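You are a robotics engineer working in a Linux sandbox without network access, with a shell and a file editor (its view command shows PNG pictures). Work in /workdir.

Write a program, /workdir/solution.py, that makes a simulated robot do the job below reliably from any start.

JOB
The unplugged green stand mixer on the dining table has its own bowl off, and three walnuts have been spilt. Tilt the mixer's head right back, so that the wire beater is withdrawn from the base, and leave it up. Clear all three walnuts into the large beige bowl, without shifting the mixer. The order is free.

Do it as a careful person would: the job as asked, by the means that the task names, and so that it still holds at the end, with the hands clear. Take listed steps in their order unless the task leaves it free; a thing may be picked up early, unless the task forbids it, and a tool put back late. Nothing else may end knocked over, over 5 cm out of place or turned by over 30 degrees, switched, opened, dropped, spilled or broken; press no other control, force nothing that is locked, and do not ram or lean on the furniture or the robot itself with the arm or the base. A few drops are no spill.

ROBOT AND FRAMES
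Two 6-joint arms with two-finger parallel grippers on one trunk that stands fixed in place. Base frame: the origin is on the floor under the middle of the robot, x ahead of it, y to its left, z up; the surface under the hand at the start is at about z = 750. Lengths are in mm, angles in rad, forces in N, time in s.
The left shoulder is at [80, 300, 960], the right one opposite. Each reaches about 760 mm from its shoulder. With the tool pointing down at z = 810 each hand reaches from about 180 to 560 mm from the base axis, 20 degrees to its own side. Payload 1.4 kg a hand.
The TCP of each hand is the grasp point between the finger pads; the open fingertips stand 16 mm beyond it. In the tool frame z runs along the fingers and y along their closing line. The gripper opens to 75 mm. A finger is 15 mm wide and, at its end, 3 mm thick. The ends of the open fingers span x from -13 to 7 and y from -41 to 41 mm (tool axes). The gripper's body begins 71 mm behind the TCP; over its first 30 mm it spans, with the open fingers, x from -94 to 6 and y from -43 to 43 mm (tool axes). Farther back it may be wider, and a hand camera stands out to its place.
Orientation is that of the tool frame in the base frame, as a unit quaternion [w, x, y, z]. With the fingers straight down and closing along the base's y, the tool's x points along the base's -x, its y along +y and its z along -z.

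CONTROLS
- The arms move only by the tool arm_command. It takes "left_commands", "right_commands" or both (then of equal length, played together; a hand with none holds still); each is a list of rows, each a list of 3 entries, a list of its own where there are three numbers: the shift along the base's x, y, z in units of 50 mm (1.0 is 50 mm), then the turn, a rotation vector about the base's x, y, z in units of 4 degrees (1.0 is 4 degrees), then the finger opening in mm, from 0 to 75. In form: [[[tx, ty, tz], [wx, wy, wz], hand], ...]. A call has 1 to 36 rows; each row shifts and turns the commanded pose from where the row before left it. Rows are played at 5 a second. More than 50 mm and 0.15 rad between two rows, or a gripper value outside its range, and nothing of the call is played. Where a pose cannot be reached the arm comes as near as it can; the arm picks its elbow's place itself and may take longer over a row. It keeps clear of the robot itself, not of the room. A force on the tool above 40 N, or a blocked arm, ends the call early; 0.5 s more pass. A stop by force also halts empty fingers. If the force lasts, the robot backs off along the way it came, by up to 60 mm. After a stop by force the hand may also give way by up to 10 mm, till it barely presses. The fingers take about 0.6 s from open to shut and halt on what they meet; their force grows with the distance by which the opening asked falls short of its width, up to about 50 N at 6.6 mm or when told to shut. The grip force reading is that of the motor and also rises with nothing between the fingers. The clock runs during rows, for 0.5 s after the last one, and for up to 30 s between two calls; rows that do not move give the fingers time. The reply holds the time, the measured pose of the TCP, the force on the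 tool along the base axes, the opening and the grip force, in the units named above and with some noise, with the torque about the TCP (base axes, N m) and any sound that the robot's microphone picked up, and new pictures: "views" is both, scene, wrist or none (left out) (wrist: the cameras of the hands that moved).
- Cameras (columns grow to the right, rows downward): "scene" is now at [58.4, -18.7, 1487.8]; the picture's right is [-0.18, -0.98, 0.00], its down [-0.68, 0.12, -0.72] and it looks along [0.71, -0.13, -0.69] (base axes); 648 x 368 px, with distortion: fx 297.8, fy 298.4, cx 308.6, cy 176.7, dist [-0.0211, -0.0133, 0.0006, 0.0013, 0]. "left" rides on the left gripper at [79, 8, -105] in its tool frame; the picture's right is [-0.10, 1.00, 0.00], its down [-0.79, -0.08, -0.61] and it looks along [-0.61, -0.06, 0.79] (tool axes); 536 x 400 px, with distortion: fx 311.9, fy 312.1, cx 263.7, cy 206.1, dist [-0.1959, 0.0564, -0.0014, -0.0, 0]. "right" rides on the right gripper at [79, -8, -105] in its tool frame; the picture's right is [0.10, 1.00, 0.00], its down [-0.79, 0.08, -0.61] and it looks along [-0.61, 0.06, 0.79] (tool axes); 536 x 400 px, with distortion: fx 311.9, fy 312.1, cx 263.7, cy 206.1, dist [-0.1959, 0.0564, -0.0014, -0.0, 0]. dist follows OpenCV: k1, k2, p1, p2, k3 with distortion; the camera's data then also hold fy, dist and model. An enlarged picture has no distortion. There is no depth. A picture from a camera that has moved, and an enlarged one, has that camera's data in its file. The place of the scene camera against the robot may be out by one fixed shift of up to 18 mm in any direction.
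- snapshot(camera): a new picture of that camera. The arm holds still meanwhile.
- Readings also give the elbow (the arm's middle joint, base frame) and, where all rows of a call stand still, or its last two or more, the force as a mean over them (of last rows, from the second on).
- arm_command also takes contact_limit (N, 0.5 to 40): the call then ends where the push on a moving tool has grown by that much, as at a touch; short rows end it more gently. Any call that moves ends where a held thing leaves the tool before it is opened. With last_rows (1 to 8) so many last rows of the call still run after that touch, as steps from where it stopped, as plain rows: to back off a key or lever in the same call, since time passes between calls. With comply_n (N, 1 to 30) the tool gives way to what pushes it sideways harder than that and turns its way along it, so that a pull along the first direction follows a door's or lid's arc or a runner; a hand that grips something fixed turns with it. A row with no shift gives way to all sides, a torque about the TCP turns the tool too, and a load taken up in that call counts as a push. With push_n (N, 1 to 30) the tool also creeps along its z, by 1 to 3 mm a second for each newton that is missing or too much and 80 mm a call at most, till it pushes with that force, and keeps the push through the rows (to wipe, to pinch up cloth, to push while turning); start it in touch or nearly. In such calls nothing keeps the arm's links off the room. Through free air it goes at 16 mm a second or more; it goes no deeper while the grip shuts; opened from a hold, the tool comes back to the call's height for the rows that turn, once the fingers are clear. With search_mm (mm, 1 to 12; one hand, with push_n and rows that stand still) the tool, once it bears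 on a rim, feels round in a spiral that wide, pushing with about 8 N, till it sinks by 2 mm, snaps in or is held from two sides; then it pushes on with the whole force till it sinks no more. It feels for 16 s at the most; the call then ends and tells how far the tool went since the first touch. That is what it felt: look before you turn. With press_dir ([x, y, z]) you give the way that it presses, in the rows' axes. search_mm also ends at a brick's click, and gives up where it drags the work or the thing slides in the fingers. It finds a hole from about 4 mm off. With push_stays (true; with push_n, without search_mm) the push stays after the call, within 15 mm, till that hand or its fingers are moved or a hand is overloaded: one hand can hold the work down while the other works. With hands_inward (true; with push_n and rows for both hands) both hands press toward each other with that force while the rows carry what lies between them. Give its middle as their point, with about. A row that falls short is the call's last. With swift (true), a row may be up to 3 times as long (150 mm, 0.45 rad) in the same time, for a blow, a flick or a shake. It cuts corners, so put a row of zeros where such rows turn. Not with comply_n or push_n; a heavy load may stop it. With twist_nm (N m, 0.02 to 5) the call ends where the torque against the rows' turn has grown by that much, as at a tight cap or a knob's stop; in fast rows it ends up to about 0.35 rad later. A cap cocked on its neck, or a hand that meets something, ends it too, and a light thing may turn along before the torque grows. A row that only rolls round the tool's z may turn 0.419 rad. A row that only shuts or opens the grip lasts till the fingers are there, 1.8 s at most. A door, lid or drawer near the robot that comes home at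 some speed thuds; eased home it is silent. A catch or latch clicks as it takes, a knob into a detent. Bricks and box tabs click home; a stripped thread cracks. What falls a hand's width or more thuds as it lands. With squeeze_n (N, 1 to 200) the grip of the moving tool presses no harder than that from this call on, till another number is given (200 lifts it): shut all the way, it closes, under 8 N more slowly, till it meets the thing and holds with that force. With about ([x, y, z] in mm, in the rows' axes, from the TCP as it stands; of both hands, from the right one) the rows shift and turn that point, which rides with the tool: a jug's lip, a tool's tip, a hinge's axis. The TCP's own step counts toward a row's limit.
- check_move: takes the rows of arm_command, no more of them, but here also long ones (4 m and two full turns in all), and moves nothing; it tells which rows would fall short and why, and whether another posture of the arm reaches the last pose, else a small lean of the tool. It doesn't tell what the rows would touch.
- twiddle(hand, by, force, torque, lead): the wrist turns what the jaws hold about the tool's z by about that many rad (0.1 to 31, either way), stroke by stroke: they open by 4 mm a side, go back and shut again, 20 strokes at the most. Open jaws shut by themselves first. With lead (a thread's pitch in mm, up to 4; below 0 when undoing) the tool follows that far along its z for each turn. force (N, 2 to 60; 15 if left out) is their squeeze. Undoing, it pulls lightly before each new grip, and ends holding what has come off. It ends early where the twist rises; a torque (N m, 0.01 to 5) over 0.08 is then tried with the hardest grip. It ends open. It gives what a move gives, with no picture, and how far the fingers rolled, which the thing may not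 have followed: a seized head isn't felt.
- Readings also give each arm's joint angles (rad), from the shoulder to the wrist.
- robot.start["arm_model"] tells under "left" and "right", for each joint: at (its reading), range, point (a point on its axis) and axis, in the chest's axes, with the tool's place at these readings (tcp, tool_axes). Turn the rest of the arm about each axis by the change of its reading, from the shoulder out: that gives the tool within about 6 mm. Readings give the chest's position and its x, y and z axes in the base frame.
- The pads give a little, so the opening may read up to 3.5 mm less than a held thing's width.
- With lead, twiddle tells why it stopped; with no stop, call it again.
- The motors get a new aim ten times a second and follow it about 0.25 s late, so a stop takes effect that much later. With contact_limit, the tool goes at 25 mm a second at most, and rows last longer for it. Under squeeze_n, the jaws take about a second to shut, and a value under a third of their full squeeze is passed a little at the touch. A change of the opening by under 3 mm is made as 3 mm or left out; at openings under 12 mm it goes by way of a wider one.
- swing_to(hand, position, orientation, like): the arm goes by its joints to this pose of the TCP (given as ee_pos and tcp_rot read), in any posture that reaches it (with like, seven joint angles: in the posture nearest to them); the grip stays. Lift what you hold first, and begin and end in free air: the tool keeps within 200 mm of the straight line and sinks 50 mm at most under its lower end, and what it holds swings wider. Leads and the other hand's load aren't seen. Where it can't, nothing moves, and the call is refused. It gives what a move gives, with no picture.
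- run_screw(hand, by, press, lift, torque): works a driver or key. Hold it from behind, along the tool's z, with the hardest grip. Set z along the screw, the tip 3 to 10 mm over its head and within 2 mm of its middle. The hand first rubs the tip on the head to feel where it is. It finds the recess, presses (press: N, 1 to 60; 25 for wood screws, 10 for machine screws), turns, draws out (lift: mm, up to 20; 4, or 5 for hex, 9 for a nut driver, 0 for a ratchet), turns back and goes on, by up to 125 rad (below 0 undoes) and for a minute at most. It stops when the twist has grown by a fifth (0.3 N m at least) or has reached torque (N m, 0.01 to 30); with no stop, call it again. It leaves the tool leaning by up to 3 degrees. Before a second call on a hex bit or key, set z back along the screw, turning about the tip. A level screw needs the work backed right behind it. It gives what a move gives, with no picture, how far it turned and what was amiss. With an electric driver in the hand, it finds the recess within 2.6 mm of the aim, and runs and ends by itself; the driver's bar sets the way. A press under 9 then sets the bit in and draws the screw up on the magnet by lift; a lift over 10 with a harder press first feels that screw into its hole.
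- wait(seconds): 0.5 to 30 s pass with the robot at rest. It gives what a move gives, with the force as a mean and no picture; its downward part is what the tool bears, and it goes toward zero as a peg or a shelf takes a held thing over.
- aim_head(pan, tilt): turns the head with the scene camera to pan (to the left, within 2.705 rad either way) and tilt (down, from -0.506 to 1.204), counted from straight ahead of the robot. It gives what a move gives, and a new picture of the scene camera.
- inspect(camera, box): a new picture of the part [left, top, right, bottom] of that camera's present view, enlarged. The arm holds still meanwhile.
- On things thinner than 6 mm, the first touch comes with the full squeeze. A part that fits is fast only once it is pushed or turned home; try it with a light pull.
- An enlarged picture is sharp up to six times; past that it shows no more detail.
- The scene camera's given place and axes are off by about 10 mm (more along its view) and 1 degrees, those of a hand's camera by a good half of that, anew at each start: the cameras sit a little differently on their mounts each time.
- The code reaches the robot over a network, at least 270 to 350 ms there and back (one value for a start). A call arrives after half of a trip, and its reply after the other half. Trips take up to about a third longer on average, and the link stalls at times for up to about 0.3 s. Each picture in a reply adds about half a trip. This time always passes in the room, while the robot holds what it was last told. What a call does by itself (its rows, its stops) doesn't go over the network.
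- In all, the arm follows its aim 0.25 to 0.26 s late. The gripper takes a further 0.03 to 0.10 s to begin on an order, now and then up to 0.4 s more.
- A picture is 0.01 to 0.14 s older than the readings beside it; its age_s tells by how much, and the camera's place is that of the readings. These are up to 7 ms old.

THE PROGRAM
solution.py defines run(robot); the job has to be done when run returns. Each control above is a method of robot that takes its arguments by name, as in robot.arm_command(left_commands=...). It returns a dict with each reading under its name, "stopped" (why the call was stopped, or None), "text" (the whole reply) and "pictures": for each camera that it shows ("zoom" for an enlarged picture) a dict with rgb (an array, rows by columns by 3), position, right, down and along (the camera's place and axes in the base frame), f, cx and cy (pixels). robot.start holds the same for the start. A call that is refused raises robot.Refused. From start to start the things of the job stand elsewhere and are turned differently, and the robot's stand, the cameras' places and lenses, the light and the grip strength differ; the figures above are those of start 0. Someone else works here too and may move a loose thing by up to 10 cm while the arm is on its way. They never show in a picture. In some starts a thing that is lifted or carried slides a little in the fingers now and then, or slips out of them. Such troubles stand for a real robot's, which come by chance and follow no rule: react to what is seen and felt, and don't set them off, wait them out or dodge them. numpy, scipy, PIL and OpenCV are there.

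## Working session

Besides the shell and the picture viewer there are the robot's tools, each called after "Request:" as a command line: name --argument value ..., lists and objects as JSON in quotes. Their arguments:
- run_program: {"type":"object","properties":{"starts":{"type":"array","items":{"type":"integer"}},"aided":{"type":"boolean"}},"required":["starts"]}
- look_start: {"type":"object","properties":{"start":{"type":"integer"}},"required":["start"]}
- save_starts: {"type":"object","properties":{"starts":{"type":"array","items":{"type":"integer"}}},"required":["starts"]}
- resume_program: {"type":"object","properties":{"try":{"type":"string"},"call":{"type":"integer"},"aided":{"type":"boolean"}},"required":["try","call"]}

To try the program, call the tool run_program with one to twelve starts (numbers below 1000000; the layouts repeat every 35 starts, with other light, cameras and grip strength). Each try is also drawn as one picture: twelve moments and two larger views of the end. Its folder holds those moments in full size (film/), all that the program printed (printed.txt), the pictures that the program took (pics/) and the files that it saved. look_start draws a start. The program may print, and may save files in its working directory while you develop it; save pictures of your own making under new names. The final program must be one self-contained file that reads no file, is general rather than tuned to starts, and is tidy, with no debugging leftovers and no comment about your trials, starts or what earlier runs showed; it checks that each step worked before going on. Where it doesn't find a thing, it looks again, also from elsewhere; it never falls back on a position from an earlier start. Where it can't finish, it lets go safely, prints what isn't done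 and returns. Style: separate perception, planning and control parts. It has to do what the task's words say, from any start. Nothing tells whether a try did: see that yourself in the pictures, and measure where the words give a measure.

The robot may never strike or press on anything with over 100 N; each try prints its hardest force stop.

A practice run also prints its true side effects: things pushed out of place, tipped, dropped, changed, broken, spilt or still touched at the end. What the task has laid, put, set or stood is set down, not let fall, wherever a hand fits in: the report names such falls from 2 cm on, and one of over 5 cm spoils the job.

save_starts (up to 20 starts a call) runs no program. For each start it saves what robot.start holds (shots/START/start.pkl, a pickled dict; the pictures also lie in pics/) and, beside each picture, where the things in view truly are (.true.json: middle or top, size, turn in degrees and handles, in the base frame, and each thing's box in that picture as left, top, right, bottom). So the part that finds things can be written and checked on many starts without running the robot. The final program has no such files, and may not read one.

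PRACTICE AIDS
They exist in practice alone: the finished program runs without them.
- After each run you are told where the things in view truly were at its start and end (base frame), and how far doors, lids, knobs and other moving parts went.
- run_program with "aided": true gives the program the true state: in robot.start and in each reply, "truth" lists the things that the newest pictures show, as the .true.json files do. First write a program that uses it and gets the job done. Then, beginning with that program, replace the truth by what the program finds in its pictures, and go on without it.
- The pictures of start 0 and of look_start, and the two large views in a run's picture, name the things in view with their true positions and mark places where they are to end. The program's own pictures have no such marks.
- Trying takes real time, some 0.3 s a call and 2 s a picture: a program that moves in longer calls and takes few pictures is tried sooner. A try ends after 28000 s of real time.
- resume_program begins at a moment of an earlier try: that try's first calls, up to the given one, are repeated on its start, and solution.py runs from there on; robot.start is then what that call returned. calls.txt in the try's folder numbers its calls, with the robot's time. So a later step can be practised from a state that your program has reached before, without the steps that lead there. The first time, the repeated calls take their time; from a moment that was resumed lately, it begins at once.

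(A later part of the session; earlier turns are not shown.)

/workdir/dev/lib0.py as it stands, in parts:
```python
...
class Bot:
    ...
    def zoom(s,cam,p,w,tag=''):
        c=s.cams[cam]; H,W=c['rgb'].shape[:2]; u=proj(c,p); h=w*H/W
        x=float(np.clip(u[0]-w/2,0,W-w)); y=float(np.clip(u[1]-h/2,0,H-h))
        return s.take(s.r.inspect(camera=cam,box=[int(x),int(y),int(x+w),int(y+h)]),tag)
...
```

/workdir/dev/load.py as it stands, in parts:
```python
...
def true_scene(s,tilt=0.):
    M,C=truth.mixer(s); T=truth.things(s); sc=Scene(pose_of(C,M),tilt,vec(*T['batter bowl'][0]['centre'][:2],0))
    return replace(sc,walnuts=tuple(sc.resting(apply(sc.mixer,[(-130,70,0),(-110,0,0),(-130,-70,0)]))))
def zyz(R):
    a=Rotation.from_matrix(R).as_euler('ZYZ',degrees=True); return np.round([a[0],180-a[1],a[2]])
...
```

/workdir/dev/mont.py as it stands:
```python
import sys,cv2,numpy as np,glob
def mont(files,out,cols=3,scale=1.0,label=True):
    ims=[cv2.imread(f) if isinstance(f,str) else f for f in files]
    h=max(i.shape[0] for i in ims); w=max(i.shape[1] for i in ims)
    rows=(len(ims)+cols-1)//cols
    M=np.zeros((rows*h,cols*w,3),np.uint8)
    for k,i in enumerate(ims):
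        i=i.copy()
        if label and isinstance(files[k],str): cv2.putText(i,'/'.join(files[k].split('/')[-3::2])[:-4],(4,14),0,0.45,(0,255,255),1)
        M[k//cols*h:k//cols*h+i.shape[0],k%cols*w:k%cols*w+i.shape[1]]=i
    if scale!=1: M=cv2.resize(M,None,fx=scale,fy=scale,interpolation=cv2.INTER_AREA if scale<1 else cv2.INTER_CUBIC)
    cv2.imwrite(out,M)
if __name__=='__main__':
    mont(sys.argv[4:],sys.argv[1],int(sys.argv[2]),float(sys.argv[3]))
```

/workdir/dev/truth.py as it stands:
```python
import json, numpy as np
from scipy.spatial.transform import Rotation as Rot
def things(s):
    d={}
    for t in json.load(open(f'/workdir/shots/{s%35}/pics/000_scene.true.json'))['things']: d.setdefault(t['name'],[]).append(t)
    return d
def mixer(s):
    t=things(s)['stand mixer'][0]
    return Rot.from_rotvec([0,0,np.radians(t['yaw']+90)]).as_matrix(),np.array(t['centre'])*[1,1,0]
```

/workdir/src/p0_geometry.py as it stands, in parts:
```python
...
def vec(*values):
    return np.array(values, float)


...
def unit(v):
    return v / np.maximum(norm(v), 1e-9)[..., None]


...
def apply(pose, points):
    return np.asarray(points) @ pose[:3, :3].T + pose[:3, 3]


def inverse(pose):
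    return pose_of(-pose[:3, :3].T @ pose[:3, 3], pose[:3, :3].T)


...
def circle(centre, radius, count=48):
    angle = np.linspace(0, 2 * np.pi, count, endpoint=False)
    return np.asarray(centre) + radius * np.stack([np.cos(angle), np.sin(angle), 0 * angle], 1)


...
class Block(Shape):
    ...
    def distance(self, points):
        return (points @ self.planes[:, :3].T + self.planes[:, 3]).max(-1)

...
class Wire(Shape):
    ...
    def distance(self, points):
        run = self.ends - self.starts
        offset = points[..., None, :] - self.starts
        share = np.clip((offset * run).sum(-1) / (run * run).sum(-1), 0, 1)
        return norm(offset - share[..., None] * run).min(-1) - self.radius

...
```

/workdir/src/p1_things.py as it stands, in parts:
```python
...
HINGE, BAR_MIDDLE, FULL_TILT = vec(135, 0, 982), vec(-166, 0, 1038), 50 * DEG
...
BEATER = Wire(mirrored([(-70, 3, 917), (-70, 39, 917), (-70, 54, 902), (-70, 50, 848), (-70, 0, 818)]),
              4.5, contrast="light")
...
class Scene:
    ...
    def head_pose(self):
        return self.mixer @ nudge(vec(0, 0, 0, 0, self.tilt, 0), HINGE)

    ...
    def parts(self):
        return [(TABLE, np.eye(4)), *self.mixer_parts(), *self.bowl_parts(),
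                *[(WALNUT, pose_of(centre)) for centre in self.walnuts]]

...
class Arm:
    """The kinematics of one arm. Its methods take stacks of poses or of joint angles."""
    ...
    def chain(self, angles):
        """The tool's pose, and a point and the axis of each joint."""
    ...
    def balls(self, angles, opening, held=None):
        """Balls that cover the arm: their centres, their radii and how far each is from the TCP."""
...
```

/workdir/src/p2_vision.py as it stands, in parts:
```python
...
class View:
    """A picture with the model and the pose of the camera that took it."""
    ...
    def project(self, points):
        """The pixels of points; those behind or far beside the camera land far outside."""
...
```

```bash
cd /workdir && python3 - <<'E'
import pickle,numpy as np
L,C=pickle.load(open('runs/009_start2/log.pkl','rb'))
for i,(c,a,r) in enumerate(C):
    if r.get('stopped'): print(i+1,c,r['stopped'],r['left_joint angles'],r['left_ee_pos'],r['left_elbow'],r['left_contact_force'])
print(C[0][2]['text'])
s=pickle.load(open('shots/2/start.pkl','rb'))
import pprint; pprint.pprint(s['arm_model']['left'],width=200)
L,C=pickle.load(open('runs/009_start29/log.pkl','rb'))
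for i,(c,a,r) in enumerate(C):
    if r.get('stopped'): print(i+1,c,r['stopped'],r['left_joint angles'],r['right_joint angles'],r['left_ee_pos'],r['right_ee_pos'])
E
```

```text
99 arm_command stopped in row 7 (left hand): the arm was blocked (forearm on something outside); the commanded pose is now the measured one [0.539, 0.843, 0.0, 1.218, 0.339, 1.569, -0.002] [567.2, -4.5, 866.7] [245.9, 187.8, 1136.0] [-1.5, 0.5, 1.0]
109 arm_command stopped in row 7 (left hand): the arm was blocked (forearm on something outside); the commanded pose is now the measured one [0.543, 0.841, 0.0, 1.211, 0.361, 1.576, 0.01] [563.8, -3.9, 866.6] [246.2, 188.0, 1136.0] [2.4, -0.6, 1.2]
119 arm_command stopped in row 6 (left hand): the arm was blocked (forearm on something outside); the commanded pose is now the measured one [0.536, 0.84, 0.0, 1.241, 0.312, 1.567, -0.005] [568.3, -1.8, 863.3] [246.3, 188.9, 1135.9] [2.1, -1.3, 0.4]
129 arm_command stopped in row 7 (left hand): the arm was blocked (forearm on something outside); the commanded pose is now the measured one [0.55, 0.845, 0.0, 1.215, 0.347, 1.576, 0.007] [563.9, -7.7, 865.4] [245.0, 186.2, 1134.9] [-1.3, -0.1, 0.4]
139 arm_command stopped in row 6 (left hand): the arm was blocked (forearm on something outside); the commanded pose is now the measured one [0.552, 0.838, 0.0, 1.234, 0.337, 1.573, 0.002] [561.4, -8.0, 863.6] [244.0, 187.1, 1137.0] [-0.7, 0.5, 1.1]
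149 arm_command stopped in row 7 (left hand): the arm was blocked (forearm on something outside); the commanded pose is now the measured one [0.55, 0.846, 0.0, 1.213, 0.342, 1.574, 0.005] [564.6, -9.0, 866.1] [246.1, 186.1, 1134.9] [-0.4, -0.1, 0.2]
159 arm_command stopped in row 7 (left hand): the arm was blocked (forearm on something outside); the commanded pose is now the measured one [0.546, 0.848, 0.0, 1.206, 0.346, 1.567, -0.002] [566.1, -8.1, 867.0] [245.9, 187.0, 1135.1] [1.8, -2.1, 1.2]
169 arm_command stopped in row 7 (left hand): the arm was blocked (forearm on something outside); the commanded pose is now the measured one [0.548, 0.841, 0.0, 1.23, 0.325, 1.576, 0.002] [564.9, -7.3, 864.3] [245.0, 187.0, 1136.1] [-1.2, 0.3, -1.2]
179 arm_command stopped in row 6 (left hand): the arm was blocked (forearm on something outside); the commanded pose is now the measured one [0.559, 0.85, 0.0, 1.234, 0.3, 1.58, 0.01] [564.9, -14.0, 861.6] [245.0, 184.0, 1134.1] [-2.0, 2.1, -0.2]
189 arm_command stopped in row 6 (left hand): the arm was blocked (forearm on something outside); the commanded pose is now the measured one [0.572, 0.848, 0.0, 1.229, 0.321, 1.578, 0.01] [557.3, -20.2, 860.8] [243.0, 182.1, 1133.9] [-0.3, 0.5, 0.5]
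200 arm_command stopped in row 6 (left hand): the arm was blocked (forearm on something outside); the commanded pose is now the measured one [0.586, 0.883, 0.0, 1.19, 0.307, 1.581, 0.016] [561.5, -32.5, 857.7] [246.9, 176.2, 1127.0] [1.3, -0.7, 0.7]
215 arm_command stopped in row 5 (left hand): the arm was blocked (forearm on something outside); the commanded pose is now the measured one [0.613, 0.887, 0.0, 1.222, 0.271, 1.567, -0.003] [550.3, -45.7, 848.4] [243.9, 171.0, 1126.9] [-0.3, 0.2, -0.1]
229 arm_command stopped in row 7 (left hand): the arm was blocked (forearm on something outside); the commanded pose is now the measured one [0.661, 1.021, 0.0, 1.051, 0.211, 1.576, 0.007] [566.7, -94.2, 842.3] [252.9, 149.0, 1098.0] [-0.6, -0.5, 0.4]
time: 2.8
left_ee_pos: [321.8, 430.3, 930.2]
left_tcp_rot: [-0.003, -0.216, 0.976, 0.0]
left_contact_force: [3.1, 1.4, 0.8]
left_torque: [0.03, -0.01, -0.03]
left_grip_width: 75.0
left_finger_force: 0.1
left_joint angles: [-0.457, 0.265, 0.0, 1.724, 1.157, 1.573, -0.023]
left_elbow: [140.0, 339.0, 1214.9]
right_ee_pos: [396.1, -299.4, 884.1]
right_tcp_rot: [-0.002, -0.004, 1.0, -0.003]
right_contact_force: [0.6, 0.4, 0.5]
right_torque: [-0.01, -0.02, 0.0]
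right_grip_width: 75.0
right_finger_force: 0.1
right_joint angles: [0.005, 0.468, 0.0, 1.63, 1.047, 1.578, -0.003]
right_elbow: [199.0, -298.9, 1196.0]
left joints allow a turn about the tool's z of: [2.094, -2.094]
chest position: [0.1, 0.0, 960.1]
chest axes: [[1.0, 0.0, 0.0], [0.0, 1.0, 0.0], [0.0, 0.0, 1.0]]
head pan, tilt: [0.403, 0.764]
{'at': [0.00367, 0.46688, 0.0, 1.62804, 1.04632, 1.56382, -0.00367],
 'axis': [[0.0, 0.0, -1.0], [0.0037, 1.0, 0.0], [0.0, 0.0, 0.0], [0.0037, 1.0, 0.0], [0.0037, 1.0, 0.0], [1.0, -0.0037, 0.0001], [-0.0001, 0.007, 1.0]],
 'point': [[60.0, 300.0, -40.9], [80.0, 299.9, 0.0], [80.0, 299.9, 0.0], [198.8, 299.5, 235.7], [441.0, 298.6, 165.0], [480.5, 298.5, 91.0], [441.0, 298.4, 55.7]],
 'range': [[-2.58309, 3.01942], [-1.53589, 2.05949], [0.0, 0.0], [0.03491, 3.05433], [-1.53589, 1.53589], [0.03491, 3.10669], [-2.05949, 2.05949]],
 'slides': [False, False, False, False, False, False, False],
 'tcp': [397.0, 297.8, -75.3],
 'tool_axes': [[-1.0, 0.0073, -0.0001], [0.0073, 0.9999, -0.007], [0.0001, -0.007, -1.0]]}
63 arm_command stopped in row 7 (left hand): the arm was blocked (forearm on something outside); the commanded pose is now the measured one [0.632, 0.862, 0.0, 1.108, 0.438, 1.567, -0.007] [-0.459, 0.258, 0.0, 1.738, 1.147, 1.573, -0.024] [542.5, -53.1, 883.8] [320.3, -430.5, 928.4]
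73 arm_command stopped in row 7 (left hand): the arm was blocked (forearm on something outside); the commanded pose is now the measured one [0.635, 0.871, 0.0, 1.093, 0.436, 1.581, 0.009] [-0.459, 0.258, 0.0, 1.738, 1.147, 1.573, -0.024] [544.6, -55.5, 884.9] [320.4, -430.6, 928.5]
83 arm_command stopped in row 7 (left hand): the arm was blocked (forearm on something outside); the commanded pose is now the measured one [0.635, 0.867, 0.0, 1.101, 0.431, 1.576, 0.005] [-0.459, 0.258, 0.0, 1.738, 1.147, 1.573, -0.024] [543.8, -55.7, 884.4] [320.4, -430.6, 928.5]
93 arm_command stopped in row 7 (left hand): the arm was blocked (forearm on something outside); the commanded pose is now the measured one [0.635, 0.871, 0.0, 1.091, 0.436, 1.574, 0.005] [-0.459, 0.258, 0.0, 1.738, 1.147, 1.573, -0.024] [544.3, -57.0, 885.0] [320.5, -430.7, 928.5]
103 arm_command stopped in row 7 (left hand): the arm was blocked (forearm on something outside); the commanded pose is now the measured one [0.637, 0.864, 0.0, 1.114, 0.422, 1.576, 0.007] [-0.459, 0.258, 0.0, 1.737, 1.147, 1.573, -0.024] [542.5, -55.9, 883.1] [320.5, -430.8, 928.6]
113 arm_command stopped in row 7 (left hand): the arm was blocked (forearm on something outside); the commanded pose is now the measured one [0.635, 0.867, 0.0, 1.1, 0.436, 1.573, 0.0] [-0.459, 0.258, 0.0, 1.737, 1.147, 1.573, -0.024] [543.1, -55.5, 884.0] [320.5, -430.9, 928.6]
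123 arm_command stopped in row 7 (left hand): the arm was blocked (forearm on something outside); the commanded pose is now the measured one [0.635, 0.867, 0.0, 1.105, 0.426, 1.571, 0.0] [-0.461, 0.258, 0.0, 1.737, 1.147, 1.573, -0.026] [543.5, -56.2, 883.7] [320.5, -430.9, 928.7]
133 arm_command stopped in row 8 (left hand): the arm was blocked (forearm on something outside); the commanded pose is now the measured one [0.635, 0.866, 0.0, 1.103, 0.431, 1.569, 0.003] [-0.461, 0.26, 0.0, 1.735, 1.147, 1.573, -0.026] [542.8, -55.8, 883.7] [320.7, -431.1, 928.8]
143 arm_command stopped in row 7 (left hand): the arm was blocked (forearm on something outside); the commanded pose is now the measured one [0.635, 0.86, 0.0, 1.119, 0.424, 1.576, 0.002] [-0.461, 0.26, 0.0, 1.735, 1.148, 1.573, -0.026] [541.8, -53.9, 882.4] [320.7, -431.2, 929.0]
153 arm_command stopped in row 7 (left hand): the arm was blocked (forearm on something outside); the commanded pose is now the measured one [0.635, 0.871, 0.0, 1.093, 0.436, 1.567, 0.002] [-0.461, 0.26, 0.0, 1.733, 1.148, 1.573, -0.026] [543.6, -56.7, 884.7] [320.9, -431.4, 929.1]
163 arm_command stopped in row 7 (left hand): the arm was blocked (forearm on something outside); the commanded pose is now the measured one [0.635, 0.864, 0.0, 1.115, 0.419, 1.574, 0.0] [-0.461, 0.26, 0.0, 1.731, 1.15, 1.573, -0.026] [543.3, -55.2, 882.6] [321.1, -431.2, 929.2]
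173 arm_command stopped in row 7 (left hand): the arm was blocked (forearm on something outside); the commanded pose is now the measured one [0.635, 0.862, 0.0, 1.114, 0.424, 1.581, 0.007] [-0.461, 0.26, 0.0, 1.731, 1.15, 1.573, -0.026] [543.0, -54.6, 883.0] [321.1, -431.3, 929.4]
183 arm_command stopped in row 8 (left hand): the arm was blocked (forearm on something outside); the commanded pose is now the measured one [0.634, 0.873, 0.0, 1.091, 0.436, 1.574, 0.009] [-0.463, 0.262, 0.0, 1.73, 1.152, 1.573, -0.026] [545.0, -56.4, 884.9] [321.2, -431.5, 929.6]
193 arm_command stopped in row 7 (left hand): the arm was blocked (forearm on something outside); the commanded pose is now the measured one [0.635, 0.866, 0.0, 1.11, 0.422, 1.578, 0.007] [-0.463, 0.262, 0.0, 1.728, 1.152, 1.573, -0.026] [543.6, -55.5, 883.3] [320.8, -432.0, 930.0]
203 arm_command stopped in row 7 (left hand): the arm was blocked (forearm on something outside); the commanded pose is now the measured one [0.637, 0.864, 0.0, 1.115, 0.417, 1.576, 0.012] [-0.463, 0.262, 0.0, 1.726, 1.152, 1.573, -0.026] [542.4, -56.7, 882.7] [321.0, -432.1, 930.1]
```

```bash
cd /workdir && python3 dev/mont.py /tmp/m.png 2 1.0 runs/009_start2/film/04_145s.png runs/009_start2/film/05_228s.png runs/009_start2/film/10_524s.png runs/009_start29/film/05*.png; python3 -c "
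import cv2;print(cv2.imread('/tmp/m.png').shape)"
```

```text
(800, 1280, 3)
```

View /tmp/m.png

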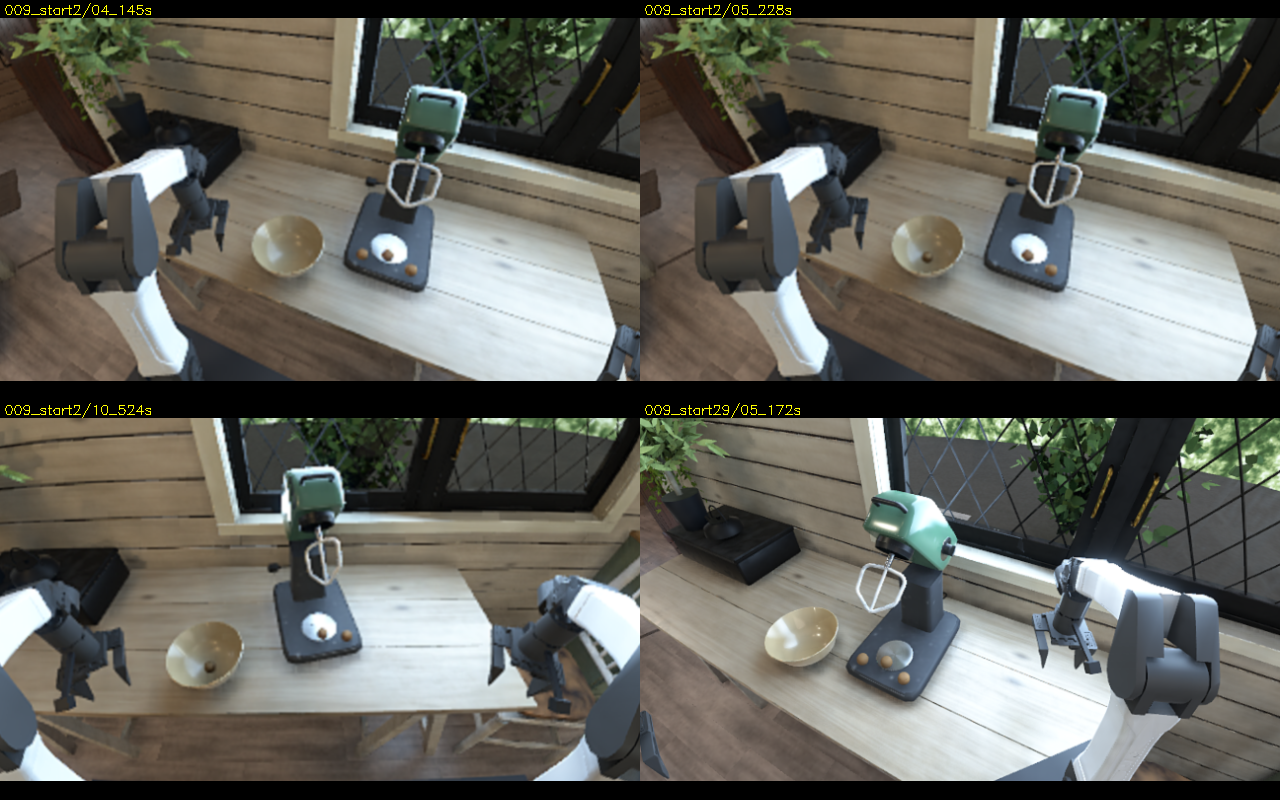

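```bash
cd /workdir && cat > /tmp/a.py <<'E'
exec(open('/workdir/dev/load.py').read())
arm=Arm('left')
for run,s in (('009_start2',2),('009_start29',29)):
    L,C=pickle.load(open('runs/%s/log.pkl'%run,'rb'))
    sc=true_scene(s,FULL_TILT)
    n=0
    for i,(c,a,r) in enumerate(C):
        if r.get('stopped') and n<3:
            n+=1
            q=np.array(r['left_joint angles'])[[0,1,3,4,5,6]]
            tool,pts,ax=arm.chain(q)
            print(run,i+1,'tcp',tool[:3,3],r['left_ee_pos'],zyz(tool[:3,:3]))
            cen,rad,d=arm.balls(q,62)
            for shape,pose in sc.parts():
                g=shape.distance(apply(inverse(pose),cen))-rad
                k=g.argmin()
                nm=[k_ for k_,v in globals().items() if v is shape and k_.isupper()]
                if g[k]<60: print('   ',nm,'gap %.0f'%g[k],'ball',k,len(cen),cen[k],'tool',apply(inverse(tool),cen[k]))
            print('   joints',pts[3],pts[4])
            b=apply(sc.head_pose(),np.vstack([BEATER.starts,BEATER.ends[-1:]]))
            print('   beater in tool',apply(inverse(tool),b).round(0).tolist())
            print('   j4 in tool',apply(inverse(tool),pts[3]),'elbow',apply(inverse(tool),pts[2]))
E
python3 /tmp/a.py; grep -n "beater\|truly\|side effects" -i runs/009_start29/printed.txt | head
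```

```text
009_start2 99 tcp [567.5  -3.7 866.2] [567.2, -4.5, 866.7] [-31.  42.   0.]
    ['PLATE'] gap 59 ball 67 159 [554.4 -35.  849.7] tool [  7.5 -33.5  15.5]
    ['BEATER'] gap 19 ball 141 159 [514.2  28.3 999.2] tool [ -44.    0. -140.]
    ['SHAFT'] gap 20 ball 141 159 [514.2  28.3 999.2] tool [ -44.    0. -140.]
    ['WALNUT'] gap 39 ball 65 159 [555.7 -32.8 849.7] tool [  7.5 -31.   15.5]
    ['WALNUT'] gap 46 ball 67 159 [554.4 -35.  849.7] tool [  7.5 -33.5  15.5]
   joints [ 456.    63.1 1073.2] [ 498.9   37.5 1018.7]
   beater in tool [[-189.0, 35.0, -140.0], [-175.0, 65.0, -153.0], [-156.0, 72.0, -158.0], [-108.0, 48.0, -155.0], [-99.0, -7.0, -136.0], [-146.0, -38.0, -120.0], [-197.0, -20.0, -120.0], [-205.0, -1.0, -126.0], [-191.0, 30.0, -138.0]]
   j4 in tool [ -44.    -0.1 -240.4] elbow [  94.    -0.8 -451.5]
009_start2 109 tcp [564.4  -3.9 867.2] [563.8, -3.9, 866.6] [-31.  42.  -0.]
    ['BEATER'] gap 19 ball 141 159 [ 512.6   27.  1000.9] tool [ -44.    0. -140.]
    ['SHAFT'] gap 20 ball 141 159 [ 512.6   27.  1000.9] tool [ -44.    0. -140.]
    ['WALNUT'] gap 39 ball 1 159 [584.2  20.3 850.5] tool [ 7.5 31.  15.5]
    ['WALNUT'] gap 46 ball 67 159 [551.5 -35.2 850.7] tool [  7.5 -33.5  15.5]
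   joints [ 455.3   61.5 1075.8] [ 497.4   36.  1020.7]
   beater in tool [[-189.0, 35.0, -140.0], [-175.0, 66.0, -152.0], [-156.0, 73.0, -157.0], [-107.0, 49.0, -153.0], [-99.0, -6.0, -135.0], [-145.0, -37.0, -119.0], [-196.0, -20.0, -120.0], [-204.0, -1.0, -126.0], [-191.0, 30.0, -138.0]]
   j4 in tool [ -44.     0.4 -240.4] elbow [  98.6    2.9 -448.4]
009_start2 119 tcp [567.9  -2.2 862.9] [568.3, -1.8, 863.3] [-31.  43.   0.]
    ['PLATE'] gap 56 ball 67 159 [555.  -33.5 846.4] tool [  7.5 -33.5  15.5]
    ['BEATER'] gap 23 ball 142 159 [ 493.5   42.6 1021. ] tool [ -44.    0. -175.]
    ['SHAFT'] gap 24 ball 141 159 [513.9  30.3 995.4] tool [ -44.    0. -140.]
    ['WALNUT'] gap 35 ball 65 159 [556.3 -31.3 846.4] tool [  7.5 -31.   15.5]
    ['WALNUT'] gap 45 ball 67 159 [555.  -33.5 846.4] tool [  7.5 -33.5  15.5]
   joints [ 455.2   65.3 1068.9] [ 498.4   39.6 1014.8]
   beater in tool [[-192.0, 33.0, -141.0], [-179.0, 64.0, -154.0], [-159.0, 71.0, -159.0], [-111.0, 46.0, -156.0], [-103.0, -9.0, -138.0], [-149.0, -39.0, -121.0], [-200.0, -22.0, -121.0], [-208.0, -3.0, -126.0], [-195.0, 28.0, -139.0]]
   j4 in tool [ -44.    -0.3 -240.4] elbow [  88.3   -1.8 -455.1]
009_start29 63 tcp [542.1 -53.4 883.9] [542.5, -53.1, 883.8] [-37.  42.   0.]
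    ['BEATER'] gap 5 ball 140 159 [506.4 -27.1 998.8] tool [ -44.   -0. -115.]
    ['SHAFT'] gap 7 ball 140 159 [506.4 -27.1 998.8] tool [ -44.   -0. -115.]
    ['WALNUT'] gap 52 ball 1 159 [564.5 -31.3 867.4] tool [ 7.5 31.  15.5]
   joints [ 438.8   22.7 1091.9] [ 478.7   -6.6 1037. ]
   beater in tool [[-182.0, 0.0, -123.0], [-186.0, 36.0, -120.0], [-173.0, 52.0, -119.0], [-118.0, 54.0, -121.0], [-83.0, 8.0, -126.0], [-108.0, -45.0, -131.0], [-161.0, -55.0, -129.0], [-177.0, -41.0, -127.0], [-181.0, -6.0, -124.0]]
   j4 in tool [ -44.    -0.3 -240.4] elbow [ 114.2   -2.1 -436.8]
009_start29 73 tcp [544.7 -55.5 884.6] [544.6, -55.5, 884.9] [-36.  42.   0.]
    ['BEATER'] gap 4 ball 140 159 [507.9 -29.3 999.1] tool [ -44.    0. -115.]
    ['SHAFT'] gap 5 ball 140 159 [507.9 -29.3 999.1] tool [ -44.    0. -115.]
    ['WALNUT'] gap 54 ball 1 159 [566.8 -33.2 868.2] tool [ 7.5 31.  15.5]
   joints [ 439.4   20.5 1091.6] [ 479.5   -9.1 1037.1]
   beater in tool [[-180.0, -1.0, -124.0], [-184.0, 35.0, -120.0], [-171.0, 52.0, -118.0], [-117.0, 54.0, -121.0], [-81.0, 9.0, -127.0], [-105.0, -44.0, -132.0], [-158.0, -55.0, -130.0], [-175.0, -42.0, -128.0], [-179.0, -7.0, -124.0]]
   j4 in tool [ -44.     0.8 -240.4] elbow [ 113.8    4.2 -437.1]
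009_start29 83 tcp [543.8 -55.7 884.5] [543.8, -55.7, 884.4] [-36.  43.   0.]
    ['BEATER'] gap 4 ball 140 159 [507.1 -29.1 999. ] tool [ -44.   -0. -115.]
    ['SHAFT'] gap 6 ball 140 159 [507.1 -29.1 999. ] tool [ -44.   -0. -115.]
    ['WALNUT'] gap 53 ball 1 159 [566.1 -33.5 868.1] tool [ 7.5 31.  15.5]
   joints [ 438.7   21.  1091.4] [ 478.9   -8.7 1037. ]
   beater in tool [[-181.0, 0.0, -123.0], [-185.0, 36.0, -119.0], [-172.0, 52.0, -118.0], [-118.0, 55.0, -121.0], [-82.0, 9.0, -127.0], [-106.0, -44.0, -131.0], [-159.0, -54.0, -130.0], [-176.0, -41.0, -127.0], [-180.0, -6.0, -124.0]]
   j4 in tool [ -44.     0.4 -240.4] elbow [ 112.8    2.2 -437.9]
2:  [4] fit_mixer [ 617.1 -126.2    0. ] yaw -45.5 tilt -0.2 sup 0.89 [('r head', -0.0), ('d dial', 0.0), ('beater', 0.0), (' mixer', [615, -120, 862])]
```

```bash
cd /workdir && python3 dev/mont.py /tmp/m.png 3 0.8 runs/004_start0/pics/*zoom.png
```

```text
(no output)
```

View /tmp/m.png

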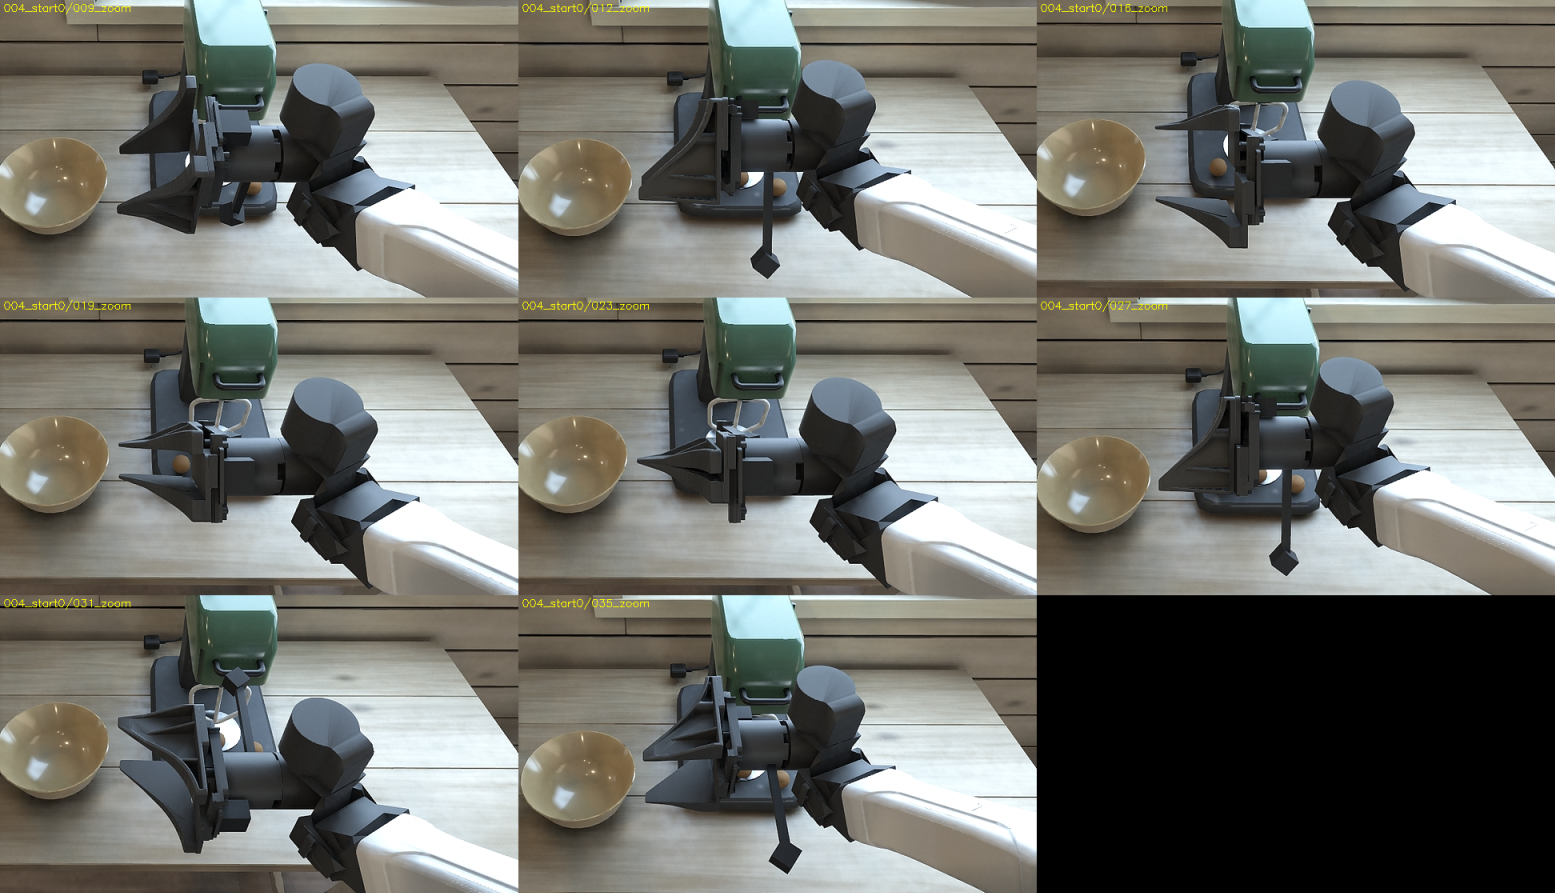

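```bash
cd /workdir && ls runs/004_start0; head -c 1500 runs/004_start0/printed.txt; cat runs/004_start0/pics/019_zoom.json; sed -n 1,60p dev/fingerfit.py | cut -c1-200
```

```text
calls.txt
film
film.png
log.pkl
pics
printed.txt
solution.py
(array([ 0.00561185,  0.46693225,  1.62677567,  1.04588107,  1.56479765,
       -0.00438205]), np.float64(119.09366694418463)) [0.005, 0.468, 0.0, 1.627, 1.045, 1.566, -0.003]
(array([ 0.00456991,  0.46715392,  1.62800889,  1.04842726,  1.57679709,
       -0.00542402]), np.float64(119.29701122846166)) [0.005, 0.466, 0.0, 1.63, 1.047, 1.578, -0.005]
zero right t 0.9 p [ 396.5 -299.5  884.7] err [0.  0.2 0. ] [-0.1 -0.   0. ] F [0.3, 0.1, 1.0] w 74.9 0.0
time: 0.9
left_ee_pos: [397.5, 297.1, 884.9]
left_tcp_rot: [0.001, 0.005, 1.0, -0.003]
left_contact_force: [-0.8, -0.5, 0.2]
left_mean force: [-0.11, -0.07, -0.11]
left_torque: [0.02, -0.03, -0.02]
left_grip_width: 74.9
left_finger_force: 0.1
left_joint angles: [0.007, 0.468, 0.0, 1.627, 1.045, 1.566, -0.003]
left_elbow: [199.1, 299.0, 1196.0]
right_ee_pos: [396.5, -299.5, 884.7]
right_tcp_rot: [-0.001, -0.005, 1.0, -0.004]
right_contact_force: [0.3, 0.1, 1.0]
right_mean force: [0.31, -0.15, -0.09]
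right_torque: [-0.02, -0.02, -0.01]
right_grip_width: 74.9
right_finger_force: 0.0
right_joint angles: [0.005, 0.466, 0.0, 1.63, 1.047, 1.578, -0.005]
right_elbow: [199.0, -299.1, 1196.1]
right joints allow a turn about the tool's z of: [2.094, -2.094]
chest position: [0.0, 0.0, 959.9]
chest axes: [[1.0, 0.0, 0.0], [0.0, 1.0, 0.0], [0.0, 0.0, 1.0]]
head pan, tilt: [-0.178, 0.764]
zero right t 1.9 p [ 396.5 -299.5  884.7] err [0.  0.2 0. ] [-0.1 -0.   0. ] F [-0.7, -0.6, 0.3] w 74.9 0.0
 right t 3.7 p [ 383.2 -261.3 1010.1] err [  3.2{"position": [57.6, -0.0, 1484.0], "right": [-0.0005, -1.0, 0.0], "down": [-0.718, 0.0004, -0.696], "along": [0.696, -0.0004, -0.718], "f": 573.3, "cx": 169.8, "cy": 137.1, "age_s": 0.013}import sys; sys.path.insert(0,'dev')
exec(open('src/p0_geometry.py').read()); exec(open('src/p2_vision.py').read())
import pickle
from mont import mont
np.set_printoptions(suppress=True,linewidth=200,precision=1)
def tool_of(r,h): q=r[h+'_tcp_rot']; return pose_of(r[h+'_ee_pos'],Rotation.from_quat([*q[1:],q[0]]).as_matrix())
CH=np.array([(-46,0,-33),(-33,0,-20),(-21,0,-3),(-13,0,14),(3,0,16),(7,.5,15),(7,2.5,15),(8,3.5,0),(8,5,-14),(8,12,-32),(8,20,-50)],float)
def shapes(ch,w):
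    a=ch+[0,w/2,0]; b=a*[1,-1,1]
    return [(Edge(a[::-1],contrast='dark',spacing=3),np.eye(4)),(Edge(b,contrast='dark',spacing=3),np.eye(4))]
V=[]
for s in range(40):
    st=pickle.load(open(f'shots/{s}/start.pkl','rb'))
    for h in('left','right'): V.append([View(st['pictures'][h],inverse(tool_of(st,h))),st[h+'_grip_width'],np.zeros(6)])
sp=vec(5,5,5,.012,.012,.012)
bld=lambda P,v:(lambda x:[(p,nudge(x,v.eye)) for p,t in P])
def fitall(first):
  for r in V:
    v,w,x=r; P=shapes(CH,w)
    if first:
        c=[]
        for dz in(-16,-8,0,8,16):
            x=np.r_[v.pose[:3,2]*dz,0,0,0]
            sh,sc=Outline(v,bld(P,v)(x)).best_shift(36,4); x[:3]+=v.pose[:3,:3]@vec(*sh,0)*110/v.focal[0]
            c.append(fit_outline([v],bld(P,v),x,sp,[14,10,6,4,3],prior=np.zeros(6)))
        x=max(c,key=lambda a:a[1])[0]
    r[2],sup=fit_outline([v],bld(P,v),x,sp,[6,4,3],prior=np.zeros(6)); S.append(sup)
S=[]; fitall(1); print(np.round(S,2))
free=[(i,k) for i in range(len(CH)) for k in range(3) if (i<4 and k==0) or (i>4 and k==1) or (i==4 and k==0)]
for it in range(6):
    H=np.eye(len(free))/2**2; g=np.zeros(len(free))
    for v,w,x in V:
        P=shapes(CH,w); parts=bld(P,v)(x); o=Outline(v,parts); off,cl=o.edges(6)
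        Jx=np.stack([((o.placed(bld(P,v)(x+1e-3*sp*np.eye(6)[k]))-o.pixels)*o.normals).sum(1)*1e3 for k in range(6)],1)
        loc=o.local.copy(); loc[:,1]=abs(loc[:,1])-w/2; run=CH[1:]-CH[:-1]; d=loc[:,None]-CH[:-1]; t=np.clip((d*run).sum(-1)/(run*run).sum(-1),0,1); seg=norm(d-t[...,None]*run).argmin(1); t=t[np.arang
        Js=[]
        for i,k in free:
            wt=(seg==i)*(1-t)+(seg==i-1)*t; dl=np.zeros_like(loc); dl[:,k]=wt*(np.sign(o.local[:,1]) if k==1 else 1)*.01
            Js.append(((v.project(apply(parts[0][1],o.local+dl))-o.pixels)*o.normals).sum(1)*100)
        Js=np.stack(Js,1); W=.3*cl/(1+(off/2)**2)**2
        A=Jx.T@(W[:,None]*Jx)+np.eye(6); B=Jx.T@(W[:,None]*Js); bx=Jx.T@(W*off)-x/sp
        H+=Js.T@(W[:,None]*Js)-B.T@np.linalg.solve(A,B); g+=Js.T@(W*off)-B.T@np.linalg.solve(A,bx)
    d=np.linalg.solve(H,g)
    for (i,k),dd in zip(free,d): CH[i,k]+=dd
    S=[]; fitall(it==2); print(np.mean(S),np.min(S))
print(CH.round(1).tolist()); Xs=np.array([r[2] for r in V])*[1,1,1,57,57,57]; print(Xs.mean(0),Xs.std(0),Xs[::2].mean(0),Xs[1::2].mean(0)); print(np.round(S,2)*100)
def draw(v,parts):
    im=cv2.resize(v.rgb[:,:,::-1],None,fx=1.5,fy=1.5,interpolation=cv2.INTER_CUBIC); o=Outline(v,parts); off,cl=o.edges(3)
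    for p,n,f,c in zip(o.pixels,o.normals,off,cl):
        cv2.circle(im,tuple(int(a) for a in((p+.5)*1.5-.5)*4),5,(0,255,0) if c>.3 and abs(f)<1.2 else (0,0,255),-1,shift=2)
    return im[200:]
mont([draw(V[i][0],bld(shapes(CH,V[i][1]),V[i][0])(V[i][2])) for i in [0,5,*np.argsort(S)[:4]]],'/tmp/m.png',2)
```

```bash
cd /workdir && cat > /tmp/a.py <<'E'
exec(open('/workdir/dev/load.py').read())
D=pickle.load(open('runs/004_start0/log.pkl','rb'))
print(type(D),len(D)); 
for d in D[:14]: print(type(d), (list(d.keys())[:8] if isinstance(d,dict) else [type(x) if not isinstance(x,(str,int)) else x for x in d]))
E
python3 /tmp/a.py; cat runs/004_start0/calls.txt | cut -c1-100 | head -40
```

```text
<class 'list'> 30
<class 'tuple'> ['', <class 'dict'>, <class 'dict'>, <class 'dict'>]
<class 'tuple'> ['', <class 'dict'>, <class 'dict'>, <class 'dict'>]
<class 'tuple'> ['', <class 'dict'>, <class 'dict'>, <class 'dict'>]
<class 'tuple'> ['', <class 'dict'>, <class 'dict'>, <class 'dict'>]
<class 'tuple'> ['', <class 'dict'>, <class 'dict'>, <class 'dict'>]
<class 'tuple'> ['', <class 'dict'>, <class 'dict'>, <class 'dict'>]
<class 'tuple'> ['', <class 'dict'>, <class 'dict'>, <class 'dict'>]
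<class 'tuple'> ['g0', <class 'dict'>, <class 'dict'>, <class 'dict'>]
<class 'tuple'> ['snap', <class 'dict'>, <class 'dict'>, <class 'dict'>]
<class 'tuple'> ['', <class 'dict'>, <class 'dict'>, <class 'dict'>]
<class 'tuple'> ['g1', <class 'dict'>, <class 'dict'>, <class 'dict'>]
<class 'tuple'> ['snap', <class 'dict'>, <class 'dict'>, <class 'dict'>]
<class 'tuple'> ['', <class 'dict'>, <class 'dict'>, <class 'dict'>]
<class 'tuple'> ['g2', <class 'dict'>, <class 'dict'>, <class 'dict'>]
1 0.9 s arm_command
2 1.9 s arm_command
3 3.7 s arm_command
4 4.8 s arm_command
5 6.2 s aim_head
6 8.4 s arm_command
7 13.5 s arm_command
8 13.8 s inspect
9 14.3 s snapshot
10 17.2 s arm_command
11 17.6 s inspect
12 18.0 s snapshot
13 22.4 s arm_command
14 22.9 s inspect
15 23.4 s snapshot
16 25.6 s arm_command
17 25.9 s inspect
18 26.4 s snapshot
19 28.3 s arm_command
20 28.6 s inspect
21 29.1 s snapshot
22 33.5 s arm_command
23 33.8 s inspect
24 34.4 s snapshot
25 40.0 s arm_command
26 40.4 s inspect
27 40.9 s snapshot
28 47.8 s arm_command
29 48.2 s inspect
30 48.7 s snapshot
```

```bash
cd /workdir && cat > /tmp/a.py <<'E'
exec(open('/workdir/dev/load.py').read())
import json
D=pickle.load(open('runs/004_start0/log.pkl','rb'))
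for d in D[7:8]:
    for x in d[1:]: print(list(x.keys())[:30])
arm=Arm('right')
fs=sorted(glob.glob('runs/004_start0/pics/*zoom.png'))
gs=[d for d in D if d[0].startswith('g')]
def drum(c,ax,r,h0,h1):
    a=unit(np.cross(ax,vec(.3,.5,.8))); b=np.cross(ax,a)
    return [c+h*ax+circle(0,r,24)[:,:2]@np.stack([a,b]) for h in (h0,h1)]
ims=[]
for f,d in zip(fs,gs):
    r=next(x for x in d[1:] if 'right_joint angles' in x)
    p=json.load(open(f[:-3]+'json')); p['rgb']=cv2.imread(f)[:,:,::-1]
    v=View(p); q=np.array(r['right_joint angles'])[[0,1,3,4,5,6]]
    tool,pts,ax=arm.chain(q); im=cv2.imread(f)
    un=ax[4]*-arm.side
    def poly(P,c): cv2.polylines(im,[v.project(P).astype(np.int32)],True,c,1)
    for P in drum(pts[4],-un,30,40,92): poly(P,(0,255,0))
    for P in drum(pts[3],ax[3],30,-35,35): poly(P,(0,255,255))
    for P in drum(pts[4],tool[:3,2],29,-30,70): poly(P,(255,255,0))
    poly(pts[2:5],(0,0,255))
    ims.append(im); print(q.round(2))
mont([ims[i] for i in(0,2,3,7)],'/tmp/m.png',2)
E
python3 /tmp/a.py
```

```text
['left', 'right']
['stopped', 'text', '1.93 times; it has an f, cx and cy of its own', 'truth']
['zoom']Traceback (most recent call last):
  File "/tmp/a.py", line 14, in <module>
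    r=next(x for x in d[1:] if 'right_joint angles' in x)
StopIteration
```

View /tmp/m.png

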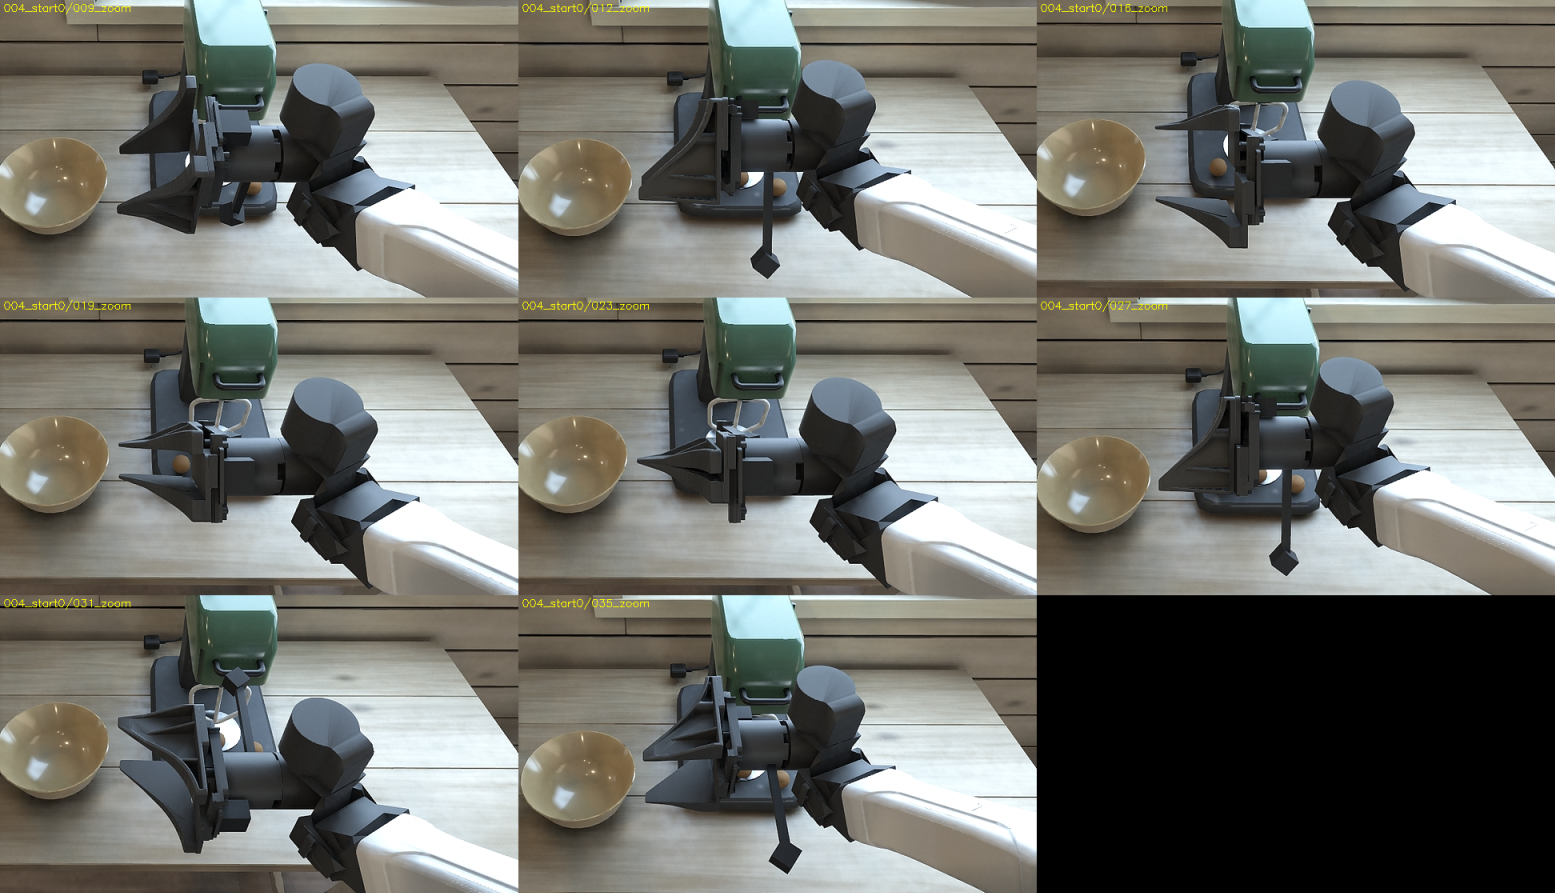

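```bash
cd /workdir && sed -i "s/^gs=.*/gs=[D[i-1] for i,d in enumerate(D) if d[0].startswith('g')]/" /tmp/a.py && python3 /tmp/a.py
```

```text
['left', 'right']
['stopped', 'text', '1.93 times; it has an f, cx and cy of its own', 'truth']
['zoom']
[ 0.4 -0.   2.1 -0.5  0.5  0. ]
[ 0.4  0.1  2.  -0.6  0.4  0.8]
[ 0.5 -0.1  2.2 -0.6  0.5 -0.8]
[ 0.5 -0.1  2.2 -0.6  0.5 -0.8]
[ 0.5 -0.1  2.2 -0.6  0.5 -0.8]
[ 0.4  0.1  2.  -0.6  0.4  0.8]
[ 0.5 -0.1  2.4 -0.7  0.5 -1.6]
[ 0.4  0.2  2.  -0.7  0.4  1.6]
```

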